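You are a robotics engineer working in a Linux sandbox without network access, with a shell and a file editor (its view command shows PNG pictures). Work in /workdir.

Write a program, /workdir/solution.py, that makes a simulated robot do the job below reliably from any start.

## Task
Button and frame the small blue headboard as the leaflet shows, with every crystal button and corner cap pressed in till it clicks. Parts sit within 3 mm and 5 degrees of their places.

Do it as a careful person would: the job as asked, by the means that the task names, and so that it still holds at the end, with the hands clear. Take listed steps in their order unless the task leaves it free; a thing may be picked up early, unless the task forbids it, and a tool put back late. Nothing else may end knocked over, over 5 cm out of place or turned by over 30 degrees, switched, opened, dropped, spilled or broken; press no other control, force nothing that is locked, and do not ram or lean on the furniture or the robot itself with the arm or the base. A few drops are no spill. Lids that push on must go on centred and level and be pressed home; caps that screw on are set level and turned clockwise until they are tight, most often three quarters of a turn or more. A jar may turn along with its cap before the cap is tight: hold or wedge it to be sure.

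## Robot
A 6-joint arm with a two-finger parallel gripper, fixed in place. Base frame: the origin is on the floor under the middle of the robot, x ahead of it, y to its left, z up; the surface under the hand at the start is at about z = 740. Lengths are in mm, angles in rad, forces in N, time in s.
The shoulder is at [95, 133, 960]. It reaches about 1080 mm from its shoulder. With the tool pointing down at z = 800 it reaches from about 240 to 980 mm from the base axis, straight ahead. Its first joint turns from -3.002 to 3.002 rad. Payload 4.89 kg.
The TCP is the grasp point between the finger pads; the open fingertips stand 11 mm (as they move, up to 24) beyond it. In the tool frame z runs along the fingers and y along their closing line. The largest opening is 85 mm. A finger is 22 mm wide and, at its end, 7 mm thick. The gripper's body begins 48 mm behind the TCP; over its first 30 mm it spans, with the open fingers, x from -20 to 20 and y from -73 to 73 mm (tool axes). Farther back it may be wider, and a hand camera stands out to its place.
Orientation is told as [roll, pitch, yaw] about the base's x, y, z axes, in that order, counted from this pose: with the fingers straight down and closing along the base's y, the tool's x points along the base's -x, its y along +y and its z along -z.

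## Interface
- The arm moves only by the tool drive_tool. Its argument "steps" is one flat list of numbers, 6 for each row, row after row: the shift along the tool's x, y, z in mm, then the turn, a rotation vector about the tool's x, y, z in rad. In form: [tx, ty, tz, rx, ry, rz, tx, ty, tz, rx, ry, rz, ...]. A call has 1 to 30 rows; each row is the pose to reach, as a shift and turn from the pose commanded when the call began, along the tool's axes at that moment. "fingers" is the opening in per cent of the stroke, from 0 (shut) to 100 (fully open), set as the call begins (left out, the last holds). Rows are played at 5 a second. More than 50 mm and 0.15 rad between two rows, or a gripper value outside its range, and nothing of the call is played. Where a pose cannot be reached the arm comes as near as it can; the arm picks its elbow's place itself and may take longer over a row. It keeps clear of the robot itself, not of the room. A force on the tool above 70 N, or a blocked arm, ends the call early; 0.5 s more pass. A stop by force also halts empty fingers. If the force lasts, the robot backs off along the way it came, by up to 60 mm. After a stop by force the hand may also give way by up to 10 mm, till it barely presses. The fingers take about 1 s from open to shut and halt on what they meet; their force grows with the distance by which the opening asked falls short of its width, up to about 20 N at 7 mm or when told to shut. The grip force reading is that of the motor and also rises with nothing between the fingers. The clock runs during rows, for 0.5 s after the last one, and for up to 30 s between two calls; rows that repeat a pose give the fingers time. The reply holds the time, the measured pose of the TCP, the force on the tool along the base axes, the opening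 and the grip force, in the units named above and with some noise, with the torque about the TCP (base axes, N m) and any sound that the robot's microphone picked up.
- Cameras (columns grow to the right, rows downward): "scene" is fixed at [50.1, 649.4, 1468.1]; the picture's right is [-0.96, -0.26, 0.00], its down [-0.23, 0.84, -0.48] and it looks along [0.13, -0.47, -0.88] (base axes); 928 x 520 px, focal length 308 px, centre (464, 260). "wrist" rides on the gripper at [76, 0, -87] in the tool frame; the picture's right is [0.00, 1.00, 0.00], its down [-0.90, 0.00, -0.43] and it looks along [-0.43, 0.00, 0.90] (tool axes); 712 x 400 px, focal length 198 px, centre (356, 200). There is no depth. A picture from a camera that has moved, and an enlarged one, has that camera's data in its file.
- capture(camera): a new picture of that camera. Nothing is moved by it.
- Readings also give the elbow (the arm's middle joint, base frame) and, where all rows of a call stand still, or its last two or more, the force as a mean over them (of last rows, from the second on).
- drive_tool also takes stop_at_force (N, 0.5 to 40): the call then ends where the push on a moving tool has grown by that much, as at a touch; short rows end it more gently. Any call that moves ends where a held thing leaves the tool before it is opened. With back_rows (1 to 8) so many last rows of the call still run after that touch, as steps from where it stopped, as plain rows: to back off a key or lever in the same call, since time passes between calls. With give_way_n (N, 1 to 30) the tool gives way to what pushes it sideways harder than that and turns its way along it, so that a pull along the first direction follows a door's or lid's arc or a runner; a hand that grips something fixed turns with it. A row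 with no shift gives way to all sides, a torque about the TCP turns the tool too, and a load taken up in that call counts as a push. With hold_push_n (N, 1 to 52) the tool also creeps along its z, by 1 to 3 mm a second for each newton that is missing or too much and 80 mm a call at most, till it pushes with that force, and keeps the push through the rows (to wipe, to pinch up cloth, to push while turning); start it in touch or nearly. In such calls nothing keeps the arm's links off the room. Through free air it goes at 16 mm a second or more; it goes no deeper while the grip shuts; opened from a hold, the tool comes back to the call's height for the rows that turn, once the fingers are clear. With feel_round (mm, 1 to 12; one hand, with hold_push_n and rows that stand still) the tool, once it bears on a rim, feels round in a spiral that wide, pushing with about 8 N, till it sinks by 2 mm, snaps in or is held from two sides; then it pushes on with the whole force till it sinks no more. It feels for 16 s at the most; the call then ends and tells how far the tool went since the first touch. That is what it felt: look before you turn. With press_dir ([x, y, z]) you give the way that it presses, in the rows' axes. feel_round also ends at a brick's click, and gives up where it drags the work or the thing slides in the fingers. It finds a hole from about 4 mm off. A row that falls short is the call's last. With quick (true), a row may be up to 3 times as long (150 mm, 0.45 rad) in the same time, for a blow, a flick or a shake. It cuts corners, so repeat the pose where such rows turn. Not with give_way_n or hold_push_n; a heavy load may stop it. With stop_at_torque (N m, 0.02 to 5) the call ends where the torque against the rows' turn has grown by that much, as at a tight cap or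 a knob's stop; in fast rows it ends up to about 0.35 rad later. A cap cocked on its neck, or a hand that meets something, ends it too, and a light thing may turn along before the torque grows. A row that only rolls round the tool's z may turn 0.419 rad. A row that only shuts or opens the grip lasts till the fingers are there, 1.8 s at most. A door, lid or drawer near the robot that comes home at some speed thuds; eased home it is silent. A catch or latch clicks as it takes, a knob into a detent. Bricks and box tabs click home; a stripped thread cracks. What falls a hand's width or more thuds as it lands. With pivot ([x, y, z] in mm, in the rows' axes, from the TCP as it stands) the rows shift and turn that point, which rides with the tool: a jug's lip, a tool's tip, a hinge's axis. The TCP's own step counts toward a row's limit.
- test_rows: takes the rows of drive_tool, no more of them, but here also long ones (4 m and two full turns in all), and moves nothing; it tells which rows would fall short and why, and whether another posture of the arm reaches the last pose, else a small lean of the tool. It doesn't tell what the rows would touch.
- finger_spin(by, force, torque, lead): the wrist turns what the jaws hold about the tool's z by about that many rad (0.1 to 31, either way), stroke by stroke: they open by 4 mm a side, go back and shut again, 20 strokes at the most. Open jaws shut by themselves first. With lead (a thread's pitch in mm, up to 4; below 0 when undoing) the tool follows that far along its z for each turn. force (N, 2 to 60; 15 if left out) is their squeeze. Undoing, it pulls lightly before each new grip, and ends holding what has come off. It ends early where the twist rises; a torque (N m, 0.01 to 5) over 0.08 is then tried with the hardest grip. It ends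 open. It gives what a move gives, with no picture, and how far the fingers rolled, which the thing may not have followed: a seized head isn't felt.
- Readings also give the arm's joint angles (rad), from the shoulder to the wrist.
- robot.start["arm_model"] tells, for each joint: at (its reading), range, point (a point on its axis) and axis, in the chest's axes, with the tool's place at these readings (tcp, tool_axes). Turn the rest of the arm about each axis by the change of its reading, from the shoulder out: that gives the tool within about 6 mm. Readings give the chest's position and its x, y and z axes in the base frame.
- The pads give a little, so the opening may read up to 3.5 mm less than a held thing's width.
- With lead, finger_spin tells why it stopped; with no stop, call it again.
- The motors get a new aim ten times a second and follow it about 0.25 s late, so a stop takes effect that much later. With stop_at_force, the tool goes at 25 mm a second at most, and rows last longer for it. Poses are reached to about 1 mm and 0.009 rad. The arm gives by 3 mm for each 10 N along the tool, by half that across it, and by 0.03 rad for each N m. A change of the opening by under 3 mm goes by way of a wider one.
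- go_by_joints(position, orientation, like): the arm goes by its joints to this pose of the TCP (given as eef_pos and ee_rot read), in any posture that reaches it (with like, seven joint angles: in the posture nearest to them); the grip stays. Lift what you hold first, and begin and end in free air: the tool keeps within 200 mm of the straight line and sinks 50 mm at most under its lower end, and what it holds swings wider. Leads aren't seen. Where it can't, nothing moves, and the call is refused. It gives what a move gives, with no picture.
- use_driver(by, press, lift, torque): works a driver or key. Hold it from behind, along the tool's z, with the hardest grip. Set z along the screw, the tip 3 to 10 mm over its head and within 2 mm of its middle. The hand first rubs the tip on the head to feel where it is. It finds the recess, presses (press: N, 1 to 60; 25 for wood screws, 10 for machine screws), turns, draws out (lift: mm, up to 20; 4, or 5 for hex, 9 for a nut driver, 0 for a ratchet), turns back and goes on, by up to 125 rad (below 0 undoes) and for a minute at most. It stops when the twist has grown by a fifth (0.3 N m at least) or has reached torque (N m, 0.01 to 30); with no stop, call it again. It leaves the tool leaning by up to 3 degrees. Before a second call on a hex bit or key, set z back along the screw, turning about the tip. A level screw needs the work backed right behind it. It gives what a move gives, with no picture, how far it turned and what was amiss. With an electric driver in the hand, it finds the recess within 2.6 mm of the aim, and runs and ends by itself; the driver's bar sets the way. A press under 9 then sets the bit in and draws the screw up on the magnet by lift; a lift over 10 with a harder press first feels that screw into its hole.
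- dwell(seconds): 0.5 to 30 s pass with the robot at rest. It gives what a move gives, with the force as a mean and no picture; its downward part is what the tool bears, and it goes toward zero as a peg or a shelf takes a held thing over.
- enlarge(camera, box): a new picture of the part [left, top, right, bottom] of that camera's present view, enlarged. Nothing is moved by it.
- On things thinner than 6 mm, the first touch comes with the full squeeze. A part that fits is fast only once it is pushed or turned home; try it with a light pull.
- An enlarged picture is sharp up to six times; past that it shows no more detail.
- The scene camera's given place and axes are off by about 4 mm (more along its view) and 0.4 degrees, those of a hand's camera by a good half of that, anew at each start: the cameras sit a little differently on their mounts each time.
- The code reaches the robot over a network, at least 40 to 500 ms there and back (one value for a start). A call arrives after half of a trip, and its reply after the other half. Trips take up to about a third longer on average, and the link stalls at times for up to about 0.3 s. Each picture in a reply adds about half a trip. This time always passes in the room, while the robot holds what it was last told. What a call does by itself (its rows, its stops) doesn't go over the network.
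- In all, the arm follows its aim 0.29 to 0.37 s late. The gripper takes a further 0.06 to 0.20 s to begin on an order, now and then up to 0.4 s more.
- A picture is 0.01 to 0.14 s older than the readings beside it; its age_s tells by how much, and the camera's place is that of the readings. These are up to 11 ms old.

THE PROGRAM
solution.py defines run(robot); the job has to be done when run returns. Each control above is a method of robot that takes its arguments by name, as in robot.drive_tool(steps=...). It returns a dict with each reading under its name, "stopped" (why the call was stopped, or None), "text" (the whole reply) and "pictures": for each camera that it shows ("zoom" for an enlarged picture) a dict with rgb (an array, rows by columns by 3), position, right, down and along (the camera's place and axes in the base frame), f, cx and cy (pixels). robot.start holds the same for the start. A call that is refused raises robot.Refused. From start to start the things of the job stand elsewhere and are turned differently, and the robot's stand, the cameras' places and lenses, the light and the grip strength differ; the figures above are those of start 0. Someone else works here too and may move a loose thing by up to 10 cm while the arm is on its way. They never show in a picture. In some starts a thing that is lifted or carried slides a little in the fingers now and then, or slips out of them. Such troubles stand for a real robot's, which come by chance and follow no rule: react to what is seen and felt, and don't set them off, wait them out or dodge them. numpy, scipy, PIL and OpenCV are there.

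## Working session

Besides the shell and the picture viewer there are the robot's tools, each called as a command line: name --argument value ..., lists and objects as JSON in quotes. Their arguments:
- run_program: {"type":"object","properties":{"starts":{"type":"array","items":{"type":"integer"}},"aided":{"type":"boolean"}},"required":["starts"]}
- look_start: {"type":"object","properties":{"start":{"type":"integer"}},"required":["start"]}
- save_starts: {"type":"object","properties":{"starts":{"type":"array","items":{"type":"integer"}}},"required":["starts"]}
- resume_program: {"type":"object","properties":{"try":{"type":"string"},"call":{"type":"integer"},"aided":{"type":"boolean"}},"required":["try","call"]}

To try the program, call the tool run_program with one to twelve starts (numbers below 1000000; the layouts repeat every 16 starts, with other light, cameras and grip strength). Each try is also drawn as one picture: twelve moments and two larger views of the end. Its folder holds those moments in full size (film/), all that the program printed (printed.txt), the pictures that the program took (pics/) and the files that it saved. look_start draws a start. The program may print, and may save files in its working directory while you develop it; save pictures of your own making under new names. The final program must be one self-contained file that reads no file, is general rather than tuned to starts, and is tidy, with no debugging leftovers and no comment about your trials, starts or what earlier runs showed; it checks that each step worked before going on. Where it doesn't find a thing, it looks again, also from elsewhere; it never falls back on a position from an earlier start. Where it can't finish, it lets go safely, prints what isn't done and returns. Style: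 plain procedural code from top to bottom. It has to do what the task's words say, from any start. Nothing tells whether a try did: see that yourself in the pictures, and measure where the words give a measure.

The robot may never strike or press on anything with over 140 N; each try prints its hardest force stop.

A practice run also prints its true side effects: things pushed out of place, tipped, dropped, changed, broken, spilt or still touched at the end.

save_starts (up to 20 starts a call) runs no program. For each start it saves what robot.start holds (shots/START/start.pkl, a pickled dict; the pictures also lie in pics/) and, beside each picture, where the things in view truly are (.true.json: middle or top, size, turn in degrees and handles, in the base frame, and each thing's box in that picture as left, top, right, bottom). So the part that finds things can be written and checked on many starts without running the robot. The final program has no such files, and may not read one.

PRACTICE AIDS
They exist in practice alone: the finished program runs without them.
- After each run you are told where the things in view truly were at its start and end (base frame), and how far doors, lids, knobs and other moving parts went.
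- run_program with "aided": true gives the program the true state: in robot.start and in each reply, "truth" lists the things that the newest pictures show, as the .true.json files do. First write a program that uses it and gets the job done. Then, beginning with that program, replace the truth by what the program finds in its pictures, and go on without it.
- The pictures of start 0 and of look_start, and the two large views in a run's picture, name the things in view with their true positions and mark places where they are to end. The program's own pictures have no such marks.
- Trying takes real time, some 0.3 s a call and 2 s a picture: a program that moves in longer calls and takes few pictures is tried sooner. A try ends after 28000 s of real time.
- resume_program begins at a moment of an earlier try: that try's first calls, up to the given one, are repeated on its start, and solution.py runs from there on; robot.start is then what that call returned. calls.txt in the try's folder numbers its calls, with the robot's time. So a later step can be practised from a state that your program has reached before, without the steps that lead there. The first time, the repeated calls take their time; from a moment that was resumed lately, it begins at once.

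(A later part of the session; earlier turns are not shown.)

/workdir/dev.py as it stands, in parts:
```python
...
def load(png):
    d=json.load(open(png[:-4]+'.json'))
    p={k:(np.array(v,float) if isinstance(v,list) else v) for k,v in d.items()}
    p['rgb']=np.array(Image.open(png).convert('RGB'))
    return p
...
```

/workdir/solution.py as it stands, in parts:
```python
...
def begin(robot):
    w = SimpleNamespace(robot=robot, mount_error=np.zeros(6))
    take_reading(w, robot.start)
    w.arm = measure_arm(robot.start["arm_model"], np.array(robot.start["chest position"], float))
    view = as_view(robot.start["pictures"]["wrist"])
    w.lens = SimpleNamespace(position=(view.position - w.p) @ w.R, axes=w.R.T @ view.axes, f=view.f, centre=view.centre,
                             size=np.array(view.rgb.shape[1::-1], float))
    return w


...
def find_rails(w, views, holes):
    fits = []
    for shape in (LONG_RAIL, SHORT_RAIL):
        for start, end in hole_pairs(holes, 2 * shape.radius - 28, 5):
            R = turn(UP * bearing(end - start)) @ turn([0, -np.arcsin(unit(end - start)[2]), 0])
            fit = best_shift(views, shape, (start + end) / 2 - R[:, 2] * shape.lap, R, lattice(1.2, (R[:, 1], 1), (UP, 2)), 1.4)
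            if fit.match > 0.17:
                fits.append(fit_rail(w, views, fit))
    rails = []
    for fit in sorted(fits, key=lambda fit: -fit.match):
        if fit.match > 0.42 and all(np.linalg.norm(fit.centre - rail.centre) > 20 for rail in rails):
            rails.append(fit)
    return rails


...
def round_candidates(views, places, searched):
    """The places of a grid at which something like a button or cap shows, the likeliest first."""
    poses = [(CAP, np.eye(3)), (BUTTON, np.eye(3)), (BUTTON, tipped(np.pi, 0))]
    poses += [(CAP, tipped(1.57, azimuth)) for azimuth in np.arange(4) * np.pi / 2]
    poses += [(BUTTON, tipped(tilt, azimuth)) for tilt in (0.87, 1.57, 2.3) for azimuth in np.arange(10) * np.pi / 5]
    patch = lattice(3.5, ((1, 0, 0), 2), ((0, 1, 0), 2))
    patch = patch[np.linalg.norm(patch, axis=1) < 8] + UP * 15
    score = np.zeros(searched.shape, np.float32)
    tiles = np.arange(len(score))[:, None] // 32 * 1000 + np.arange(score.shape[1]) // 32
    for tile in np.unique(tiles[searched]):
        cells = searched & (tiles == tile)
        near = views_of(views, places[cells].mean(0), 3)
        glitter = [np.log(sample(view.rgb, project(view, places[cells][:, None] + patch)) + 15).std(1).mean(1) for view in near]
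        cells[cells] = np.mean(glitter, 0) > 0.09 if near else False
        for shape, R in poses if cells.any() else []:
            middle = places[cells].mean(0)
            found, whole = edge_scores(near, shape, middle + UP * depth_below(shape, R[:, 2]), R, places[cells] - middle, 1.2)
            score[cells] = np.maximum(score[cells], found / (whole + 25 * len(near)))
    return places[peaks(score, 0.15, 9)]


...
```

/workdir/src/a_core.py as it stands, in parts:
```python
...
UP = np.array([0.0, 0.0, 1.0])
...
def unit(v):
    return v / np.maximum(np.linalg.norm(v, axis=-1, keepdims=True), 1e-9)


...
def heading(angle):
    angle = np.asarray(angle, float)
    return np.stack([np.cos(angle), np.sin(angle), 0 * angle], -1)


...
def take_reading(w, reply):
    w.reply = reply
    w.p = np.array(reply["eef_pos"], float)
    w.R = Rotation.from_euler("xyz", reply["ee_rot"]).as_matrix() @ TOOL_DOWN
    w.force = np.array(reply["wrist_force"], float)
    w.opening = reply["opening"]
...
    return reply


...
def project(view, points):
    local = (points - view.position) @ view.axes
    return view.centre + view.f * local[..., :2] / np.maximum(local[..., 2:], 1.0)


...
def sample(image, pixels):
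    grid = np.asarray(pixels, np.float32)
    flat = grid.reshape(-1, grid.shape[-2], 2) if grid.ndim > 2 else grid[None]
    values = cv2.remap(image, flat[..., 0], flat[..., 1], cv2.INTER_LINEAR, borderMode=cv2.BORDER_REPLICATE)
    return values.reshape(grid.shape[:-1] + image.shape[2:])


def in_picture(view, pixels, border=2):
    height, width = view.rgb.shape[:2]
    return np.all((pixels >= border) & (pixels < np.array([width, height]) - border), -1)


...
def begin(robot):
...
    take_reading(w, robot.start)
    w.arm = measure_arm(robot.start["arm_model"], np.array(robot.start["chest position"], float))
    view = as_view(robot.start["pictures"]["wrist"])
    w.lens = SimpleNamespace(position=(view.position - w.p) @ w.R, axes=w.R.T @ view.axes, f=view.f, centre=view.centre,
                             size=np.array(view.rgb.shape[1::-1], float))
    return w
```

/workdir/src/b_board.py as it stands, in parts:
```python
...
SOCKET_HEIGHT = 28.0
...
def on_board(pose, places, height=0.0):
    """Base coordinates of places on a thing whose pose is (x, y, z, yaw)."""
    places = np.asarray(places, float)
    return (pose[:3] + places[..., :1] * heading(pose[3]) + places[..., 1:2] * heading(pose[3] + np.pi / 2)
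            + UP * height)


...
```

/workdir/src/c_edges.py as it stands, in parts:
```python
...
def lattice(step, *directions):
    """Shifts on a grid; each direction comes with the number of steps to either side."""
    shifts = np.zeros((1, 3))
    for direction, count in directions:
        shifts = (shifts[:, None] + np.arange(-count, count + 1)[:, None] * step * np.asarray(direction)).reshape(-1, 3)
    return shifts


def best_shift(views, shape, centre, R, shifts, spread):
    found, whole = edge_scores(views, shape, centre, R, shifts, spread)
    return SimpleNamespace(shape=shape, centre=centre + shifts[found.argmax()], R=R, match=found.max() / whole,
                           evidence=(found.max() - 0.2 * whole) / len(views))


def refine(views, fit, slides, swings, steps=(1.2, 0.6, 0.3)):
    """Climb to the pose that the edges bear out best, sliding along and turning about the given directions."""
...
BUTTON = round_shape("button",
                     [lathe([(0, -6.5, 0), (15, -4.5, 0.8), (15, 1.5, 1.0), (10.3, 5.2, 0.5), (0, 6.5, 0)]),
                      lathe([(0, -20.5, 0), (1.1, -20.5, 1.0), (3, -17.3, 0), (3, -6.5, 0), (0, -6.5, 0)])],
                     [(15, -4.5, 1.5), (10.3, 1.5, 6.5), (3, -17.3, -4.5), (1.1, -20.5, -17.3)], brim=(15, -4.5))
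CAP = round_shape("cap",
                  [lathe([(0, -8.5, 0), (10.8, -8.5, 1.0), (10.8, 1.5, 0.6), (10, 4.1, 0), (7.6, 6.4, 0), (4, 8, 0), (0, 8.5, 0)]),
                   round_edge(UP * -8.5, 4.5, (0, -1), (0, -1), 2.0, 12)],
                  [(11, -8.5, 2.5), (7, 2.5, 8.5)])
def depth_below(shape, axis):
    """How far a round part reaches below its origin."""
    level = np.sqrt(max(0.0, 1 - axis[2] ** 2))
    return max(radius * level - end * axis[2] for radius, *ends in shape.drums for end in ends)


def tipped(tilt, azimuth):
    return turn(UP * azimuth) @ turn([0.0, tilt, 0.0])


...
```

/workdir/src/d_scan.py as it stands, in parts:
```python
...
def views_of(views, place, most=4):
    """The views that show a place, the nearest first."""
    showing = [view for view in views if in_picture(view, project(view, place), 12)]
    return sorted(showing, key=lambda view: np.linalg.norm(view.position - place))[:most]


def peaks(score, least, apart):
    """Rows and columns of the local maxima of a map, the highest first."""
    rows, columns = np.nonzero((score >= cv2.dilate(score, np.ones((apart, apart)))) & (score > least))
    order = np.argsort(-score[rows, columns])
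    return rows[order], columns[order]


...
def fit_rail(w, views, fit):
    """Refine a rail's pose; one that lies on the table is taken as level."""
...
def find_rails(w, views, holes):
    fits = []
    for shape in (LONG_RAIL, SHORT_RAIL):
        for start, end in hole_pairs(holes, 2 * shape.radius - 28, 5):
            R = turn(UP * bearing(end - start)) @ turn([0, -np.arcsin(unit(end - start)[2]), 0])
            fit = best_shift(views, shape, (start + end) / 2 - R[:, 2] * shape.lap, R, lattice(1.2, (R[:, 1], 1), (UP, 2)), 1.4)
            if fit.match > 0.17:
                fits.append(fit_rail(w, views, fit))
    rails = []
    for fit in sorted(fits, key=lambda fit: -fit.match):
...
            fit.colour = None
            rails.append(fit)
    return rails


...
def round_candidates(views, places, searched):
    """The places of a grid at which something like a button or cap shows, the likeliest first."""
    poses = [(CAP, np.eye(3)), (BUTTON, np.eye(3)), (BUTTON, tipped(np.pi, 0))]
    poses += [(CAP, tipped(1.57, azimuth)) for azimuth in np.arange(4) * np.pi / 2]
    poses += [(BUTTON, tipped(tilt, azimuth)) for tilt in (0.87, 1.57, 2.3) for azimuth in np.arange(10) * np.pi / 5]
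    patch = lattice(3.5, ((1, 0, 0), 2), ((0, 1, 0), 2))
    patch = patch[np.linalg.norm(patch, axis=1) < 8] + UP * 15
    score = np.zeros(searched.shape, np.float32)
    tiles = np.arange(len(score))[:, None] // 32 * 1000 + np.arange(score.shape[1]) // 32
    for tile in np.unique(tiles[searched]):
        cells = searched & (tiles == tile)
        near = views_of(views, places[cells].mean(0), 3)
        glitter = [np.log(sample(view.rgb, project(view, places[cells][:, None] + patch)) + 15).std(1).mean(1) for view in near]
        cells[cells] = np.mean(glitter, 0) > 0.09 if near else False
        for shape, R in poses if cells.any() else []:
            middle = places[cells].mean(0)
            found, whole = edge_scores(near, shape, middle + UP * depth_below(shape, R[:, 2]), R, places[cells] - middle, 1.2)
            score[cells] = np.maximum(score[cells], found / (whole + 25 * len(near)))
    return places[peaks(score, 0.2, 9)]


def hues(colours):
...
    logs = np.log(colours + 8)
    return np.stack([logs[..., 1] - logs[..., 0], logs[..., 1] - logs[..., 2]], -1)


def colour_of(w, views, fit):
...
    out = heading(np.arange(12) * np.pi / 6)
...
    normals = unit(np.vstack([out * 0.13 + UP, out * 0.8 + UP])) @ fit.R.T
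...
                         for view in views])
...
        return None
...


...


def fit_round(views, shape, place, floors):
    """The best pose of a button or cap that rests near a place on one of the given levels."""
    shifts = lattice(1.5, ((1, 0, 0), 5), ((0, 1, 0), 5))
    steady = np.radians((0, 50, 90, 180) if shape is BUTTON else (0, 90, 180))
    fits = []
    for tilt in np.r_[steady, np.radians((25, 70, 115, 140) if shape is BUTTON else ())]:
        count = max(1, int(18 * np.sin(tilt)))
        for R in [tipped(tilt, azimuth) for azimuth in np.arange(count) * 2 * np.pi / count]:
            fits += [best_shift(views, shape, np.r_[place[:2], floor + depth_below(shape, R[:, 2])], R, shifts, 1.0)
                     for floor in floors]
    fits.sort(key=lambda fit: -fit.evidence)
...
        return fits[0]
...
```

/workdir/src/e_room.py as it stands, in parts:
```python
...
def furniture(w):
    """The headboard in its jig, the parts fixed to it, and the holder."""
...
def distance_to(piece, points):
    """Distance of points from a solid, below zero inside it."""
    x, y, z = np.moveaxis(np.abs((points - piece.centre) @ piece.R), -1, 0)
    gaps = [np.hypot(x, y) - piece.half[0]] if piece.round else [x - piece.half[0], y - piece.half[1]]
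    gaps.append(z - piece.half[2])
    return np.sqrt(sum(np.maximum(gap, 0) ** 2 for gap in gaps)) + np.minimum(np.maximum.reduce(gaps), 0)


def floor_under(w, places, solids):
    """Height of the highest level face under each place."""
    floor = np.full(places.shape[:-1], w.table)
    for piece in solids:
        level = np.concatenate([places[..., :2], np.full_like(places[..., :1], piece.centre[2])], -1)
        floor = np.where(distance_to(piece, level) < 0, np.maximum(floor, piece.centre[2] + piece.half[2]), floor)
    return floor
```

View /workdir/pics/t1.png

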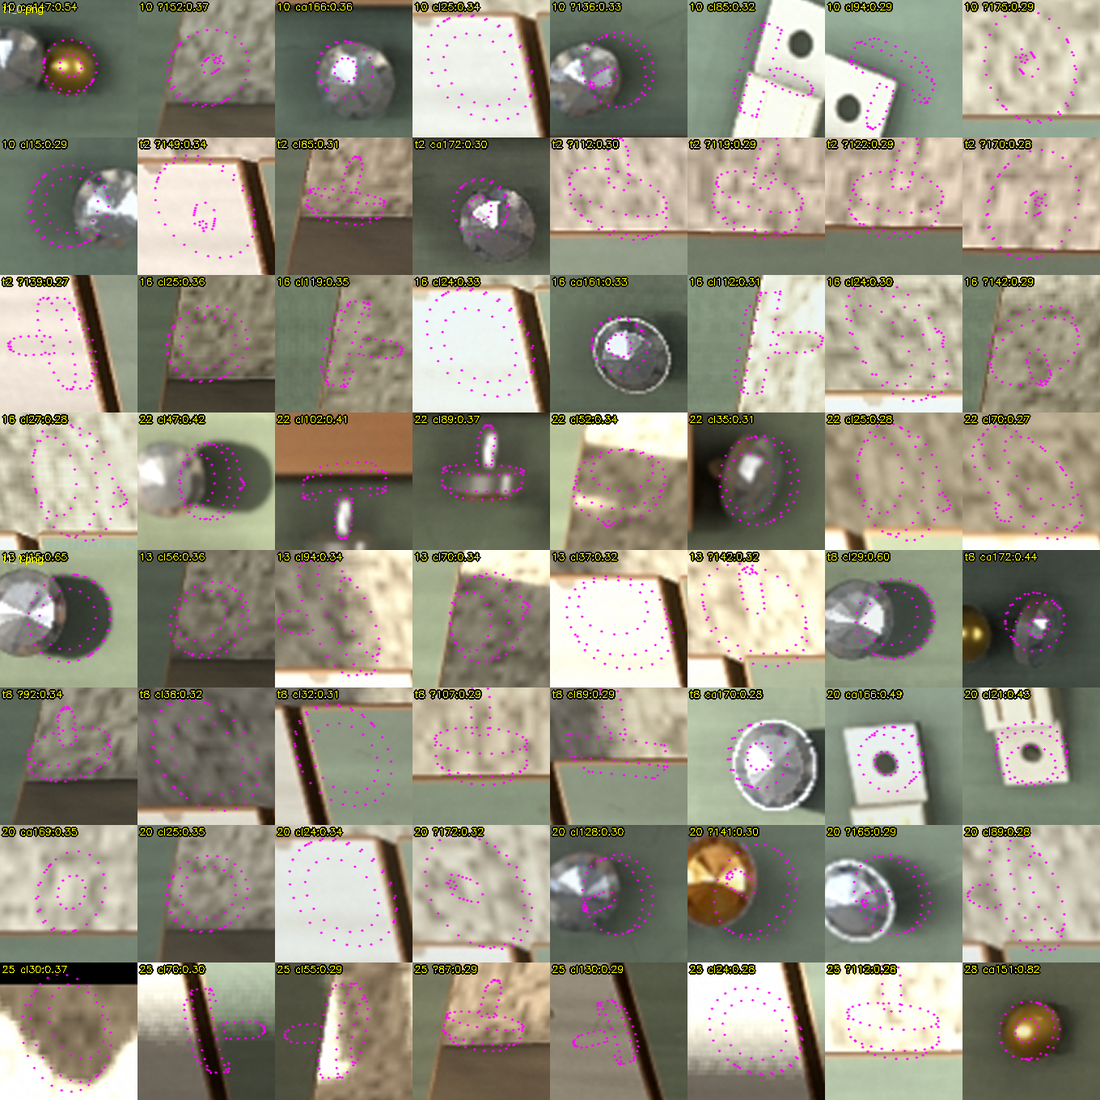

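```bash
cd /workdir && python3 - <<'E'
t=open('/workdir/src/d_scan.py').read()
a=t.index('def hues(')
t=t[:a]+'''def hues(colours):
    """How much greener than red, and greener than blue, colours are."""
    logs = np.log(colours + 8)
    return np.stack([logs[..., 1] - logs[..., 0], logs[..., 1] - logs[..., 2]], -1)


def colour_of(w, views, fit):
    """'amber' or 'clear' by a button's crystal; None where too little of the crystal shows."""
    out = heading(np.arange(12) * np.pi / 6)
    points = fit.centre + np.vstack([out * 5 + UP * 5.9, out * 12 + UP * 3.9]) @ fit.R.T
    normals = unit(np.vstack([out * 0.13 + UP, out * 0.8 + UP])) @ fit.R.T
    colours = np.vstack([sample(view.rgb, project(view, points))[normals @ unit(view.position - fit.centre) > 0.25]
                         for view in views])
    if len(colours) < 5:
        return None
    return "amber" if np.percentile(hues(colours)[:, 1], 40) - w.table_hue[1] > 0.17 else "clear"


def looks_right(w, views, fit):
    """Whether the inside of a fitted part glitters, as no shadow does, and is golden if it is a cap."""
    points = fit.centre + lattice(fit.shape.radius / 6, (fit.R[:, 0], 3), (fit.R[:, 1], 3), (fit.R[:, 2], 1))
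    colours = np.array([sample(view.rgb, project(view, points)) for view in views])
    light = np.log(colours.mean(2) + 15)
    glitter = np.median(np.abs(light - np.median(light, 1, keepdims=True)), 1).mean()
    fit.glitter = glitter #DBG
    return glitter > 0.05 and (fit.shape is BUTTON or np.median(hues(colours)[..., 1]) - w.table_hue[1] > 0.22)


def fit_round(views, shape, place, floors):
    """The best pose of a button or cap that rests near a place on one of the given levels."""
    shifts = lattice(1.5, ((1, 0, 0), 5), ((0, 1, 0), 5))
    steady = np.radians((0, 50, 90, 180) if shape is BUTTON else (0, 90, 180))
    fits = []
    for tilt in np.r_[steady, np.radians((25, 70, 115, 140) if shape is BUTTON else ())]:
        count = max(1, int(18 * np.sin(tilt)))
        for R in [tipped(tilt, azimuth) for azimuth in np.arange(count) * 2 * np.pi / count]:
            fits += [best_shift(views, shape, np.r_[place[:2], floor + depth_below(shape, R[:, 2])], R, shifts, 1.0)
                     for floor in floors]
    fits.sort(key=lambda fit: -fit.evidence)
    if fits[0].match < 0.22:
        return fits[0]
    leaders = []
    for fit in fits[:10]:
        if len(leaders) < 3 and all(fit.R[:, 2] @ other.R[:, 2] < 0.85 for other in leaders):
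            leaders.append(fit)
    leaders = [refine(views, fit, np.eye(3), fit.R.T[:2] if shape is BUTTON else [UP], (1.0, 0.5)) for fit in leaders]
    leaders += [refine(views, fit, np.eye(3), [], (1.0, 0.5)) for fit in [fit for fit in fits if abs(fit.R[2, 2]) > 0.99][:2]]

    def merit(fit):
        afloat = np.abs(fit.centre[2] - depth_below(shape, fit.R[:, 2]) - np.array(floors)).min()
        askew = np.abs(steady - tilt_of(fit.R)).min()
        fallen_cap = shape is CAP and fit.R[2, 2] < 0.9
        return fit.evidence * (1 - 0.04 * np.clip(afloat - 1.5, 0, 8) - 0.12 * min(askew / 0.08, 1) - 0.2 * fallen_cap)

    return max(leaders, key=merit)


def find_round_parts(w, views, places, searched, most):
    """The loose buttons and caps that rest on the searched places of a grid."""
    solids = furniture(w) + solids_of([part for part in w.loose if not part.shape.drums])
    places = np.dstack([places[..., :2], floor_under(w, places, solids)])
    found = []
    for place in round_candidates(views, places, searched)[:most]:
        near = views_of(views, place, 3)
        if not near or any(np.linalg.norm((place - part.centre)[:2]) < 11 and part.match > 0.5 for part in found):
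            continue
        floors = np.unique(floor_under(w, place + lattice(9, ((1, 0, 0), 1), ((0, 1, 0), 1)), solids).round())[:2]
        for shape in (BUTTON, CAP):
            fit = fit_round(near, shape, place, floors)
            buried = min(distance_to(piece, fit.centre) for piece in solids) < 3
            if fit.match > (0.3 if shape is BUTTON else 0.4) and not buried and looks_right(w, near, fit):
                fit.colour = colour_of(w, near, fit) if shape is BUTTON else None
                found.append(fit)
    parts = []
    for fit in sorted(found, key=lambda fit: -fit.match):
        if all(np.linalg.norm(fit.centre - part.centre) > 0.78 * (fit.shape.radius + part.shape.radius)
               for part in parts + [part for part in w.fixed if part.shape.drums]):
            parts.append(fit)
    return parts


def find_table(w, views):
    """The table's hue and its extent along the headboard's axes, as far as the views show it."""
    grid = np.dstack(np.meshgrid(np.arange(-700.0, 700, 5), np.arange(-400.0, 500, 5)))
    places = on_board(w.board, grid, -SOCKET_HEIGHT)
    seen = np.full((len(views),) + grid.shape, np.nan)
    for hue, view in zip(seen, views):
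        pixels = project(view, places)
        colours = sample(cv2.GaussianBlur(view.rgb, (0, 0), 2), pixels)
        shown = in_picture(view, pixels) & (colours.max(2) < 245)
        hue[shown] = hues(colours)[shown]
    w.table_hue = np.nanmedian(seen[:, np.abs(grid[..., 1]) < 220], (0, 1))
    green = np.any(np.all(np.abs(seen - w.table_hue - [0.02, 0]) < [0.075, 0.13], -1), 0).astype(np.uint8)
    _, labels, sizes, _ = cv2.connectedComponentsWithStats(cv2.morphologyEx(green, cv2.MORPH_OPEN, np.ones((3, 3))))
    top = grid[sizes[labels, cv2.CC_STAT_AREA] * (labels > 0) > 1500]
    w.table_low, w.table_high = np.percentile(top, 0.5, axis=0), np.percentile(top, 99.5, axis=0)
'''
t=t.replace('''            if fit.match > 0.17:
                fits.append(fit_rail(w, views, fit))
''','''            if fit.match > 0.17:
                fits.append(fit_rail(w, views, fit))
''')
t=t.replace('''        if fit.match > 0.42 and all(np.linalg.norm(fit.centre - rail.centre) > 20 for rail in rails):
            rails.append(fit)
''','''        if fit.match > 0.52 and all(np.linalg.norm(fit.centre - rail.centre) > 20 for rail in rails + w.fixed):
            fit.colour = None
            rails.append(fit)
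''').replace("peaks(score, 0.15, 9)","peaks(score, 0.2, 9)")
open('/workdir/src/d_scan.py','w').write(t)
t=open('/workdir/src/c_edges.py').read()
t+='''

def tilt_of(R):
    return np.arccos(np.clip(R[..., 2, 2], -1, 1))
'''
open('/workdir/src/c_edges.py','w').write(t)
t=open('/workdir/src/a_core.py').read()
t=t.replace('''    w.opening = reply["opening"]
''','''    w.opening = reply["opening"]
    w.clicked = w.clicked or "snap" in reply["text"] or "click" in reply["text"]
''')
t=t.replace('''    w = SimpleNamespace(robot=robot, mount_error=np.zeros(6))
''','''    w = SimpleNamespace(robot=robot, mount_error=np.zeros(6), clicked=False, held=None, holder=None, leaflet=None,
                        table_low=None, loose=[], fixed=[], missed=[], surveys=0, looks=0)
''')
open('/workdir/src/a_core.py','w').write(t)
E
python3 - <<'E'
import pickle
d=pickle.load(open('/workdir/shots/0/start.pkl','rb')); print(d.keys()); print(d.get('text'))
E
grep -n "heard\|left the" runs/006_start3/printed.txt | cut -c1-260 | head -5
```

```text
dict_keys(['stopped', 'text', 'clock', 'eef_pos', 'ee_rot', 'wrist_force', 'moment', 'opening', 'finger_force', 'joint angles', 'elbow', 'chest position', 'chest axes', 'pictures', 'arm_model'])
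clock: 0.0
eef_pos: [631.6, -11.8, 1009.3]
ee_rot: [0.0, 0.0, 0.0]
wrist_force: [-0.6, 0.1, 0.3]
moment: [0.0, 0.01, 0.02]
opening: 85.2
finger_force: 0.1
joint angles: [-0.257, 0.199, 0.0, 1.696, 1.895, 1.571, -0.257]
elbow: [144.5, -14.3, 1376.4]
chest position: [-0.2, 0.0, 960.0]
chest axes: [[1.0, 0.0, 0.0], [0.0, 1.0, 0.0], [0.0, 0.0, 1.0]]
6:down [684.4 281.1 805.1] [-1.1 -1.2  5.6] 0.1 ['mean force: [-1.12, -0.28, 5.08]', 'heard: snap']
27:down [698.6 344.7 805.3] [0.5 0.6 3.3] 0.1 ['heard: snap', 'stopped in row 9: the force on the tool changed by as much as was aske']
40:heard: snap
41:stopped in row 9: the force on the tool changed by as much as was asked; the commanded pose now lies on the row's line, as far along as the tool got dict_keys(['stopped', 'text', 'clock', 'eef_pos', 'ee_rot', 'wrist_force', 'moment', 'opening', 'finger_forc
46:lifted [910.4  47.2 857.8] [ 0.1 -1.  -0.7] 0.1 ['stopped in row 6: the held thing left the tool; the commanded pose is ']
```

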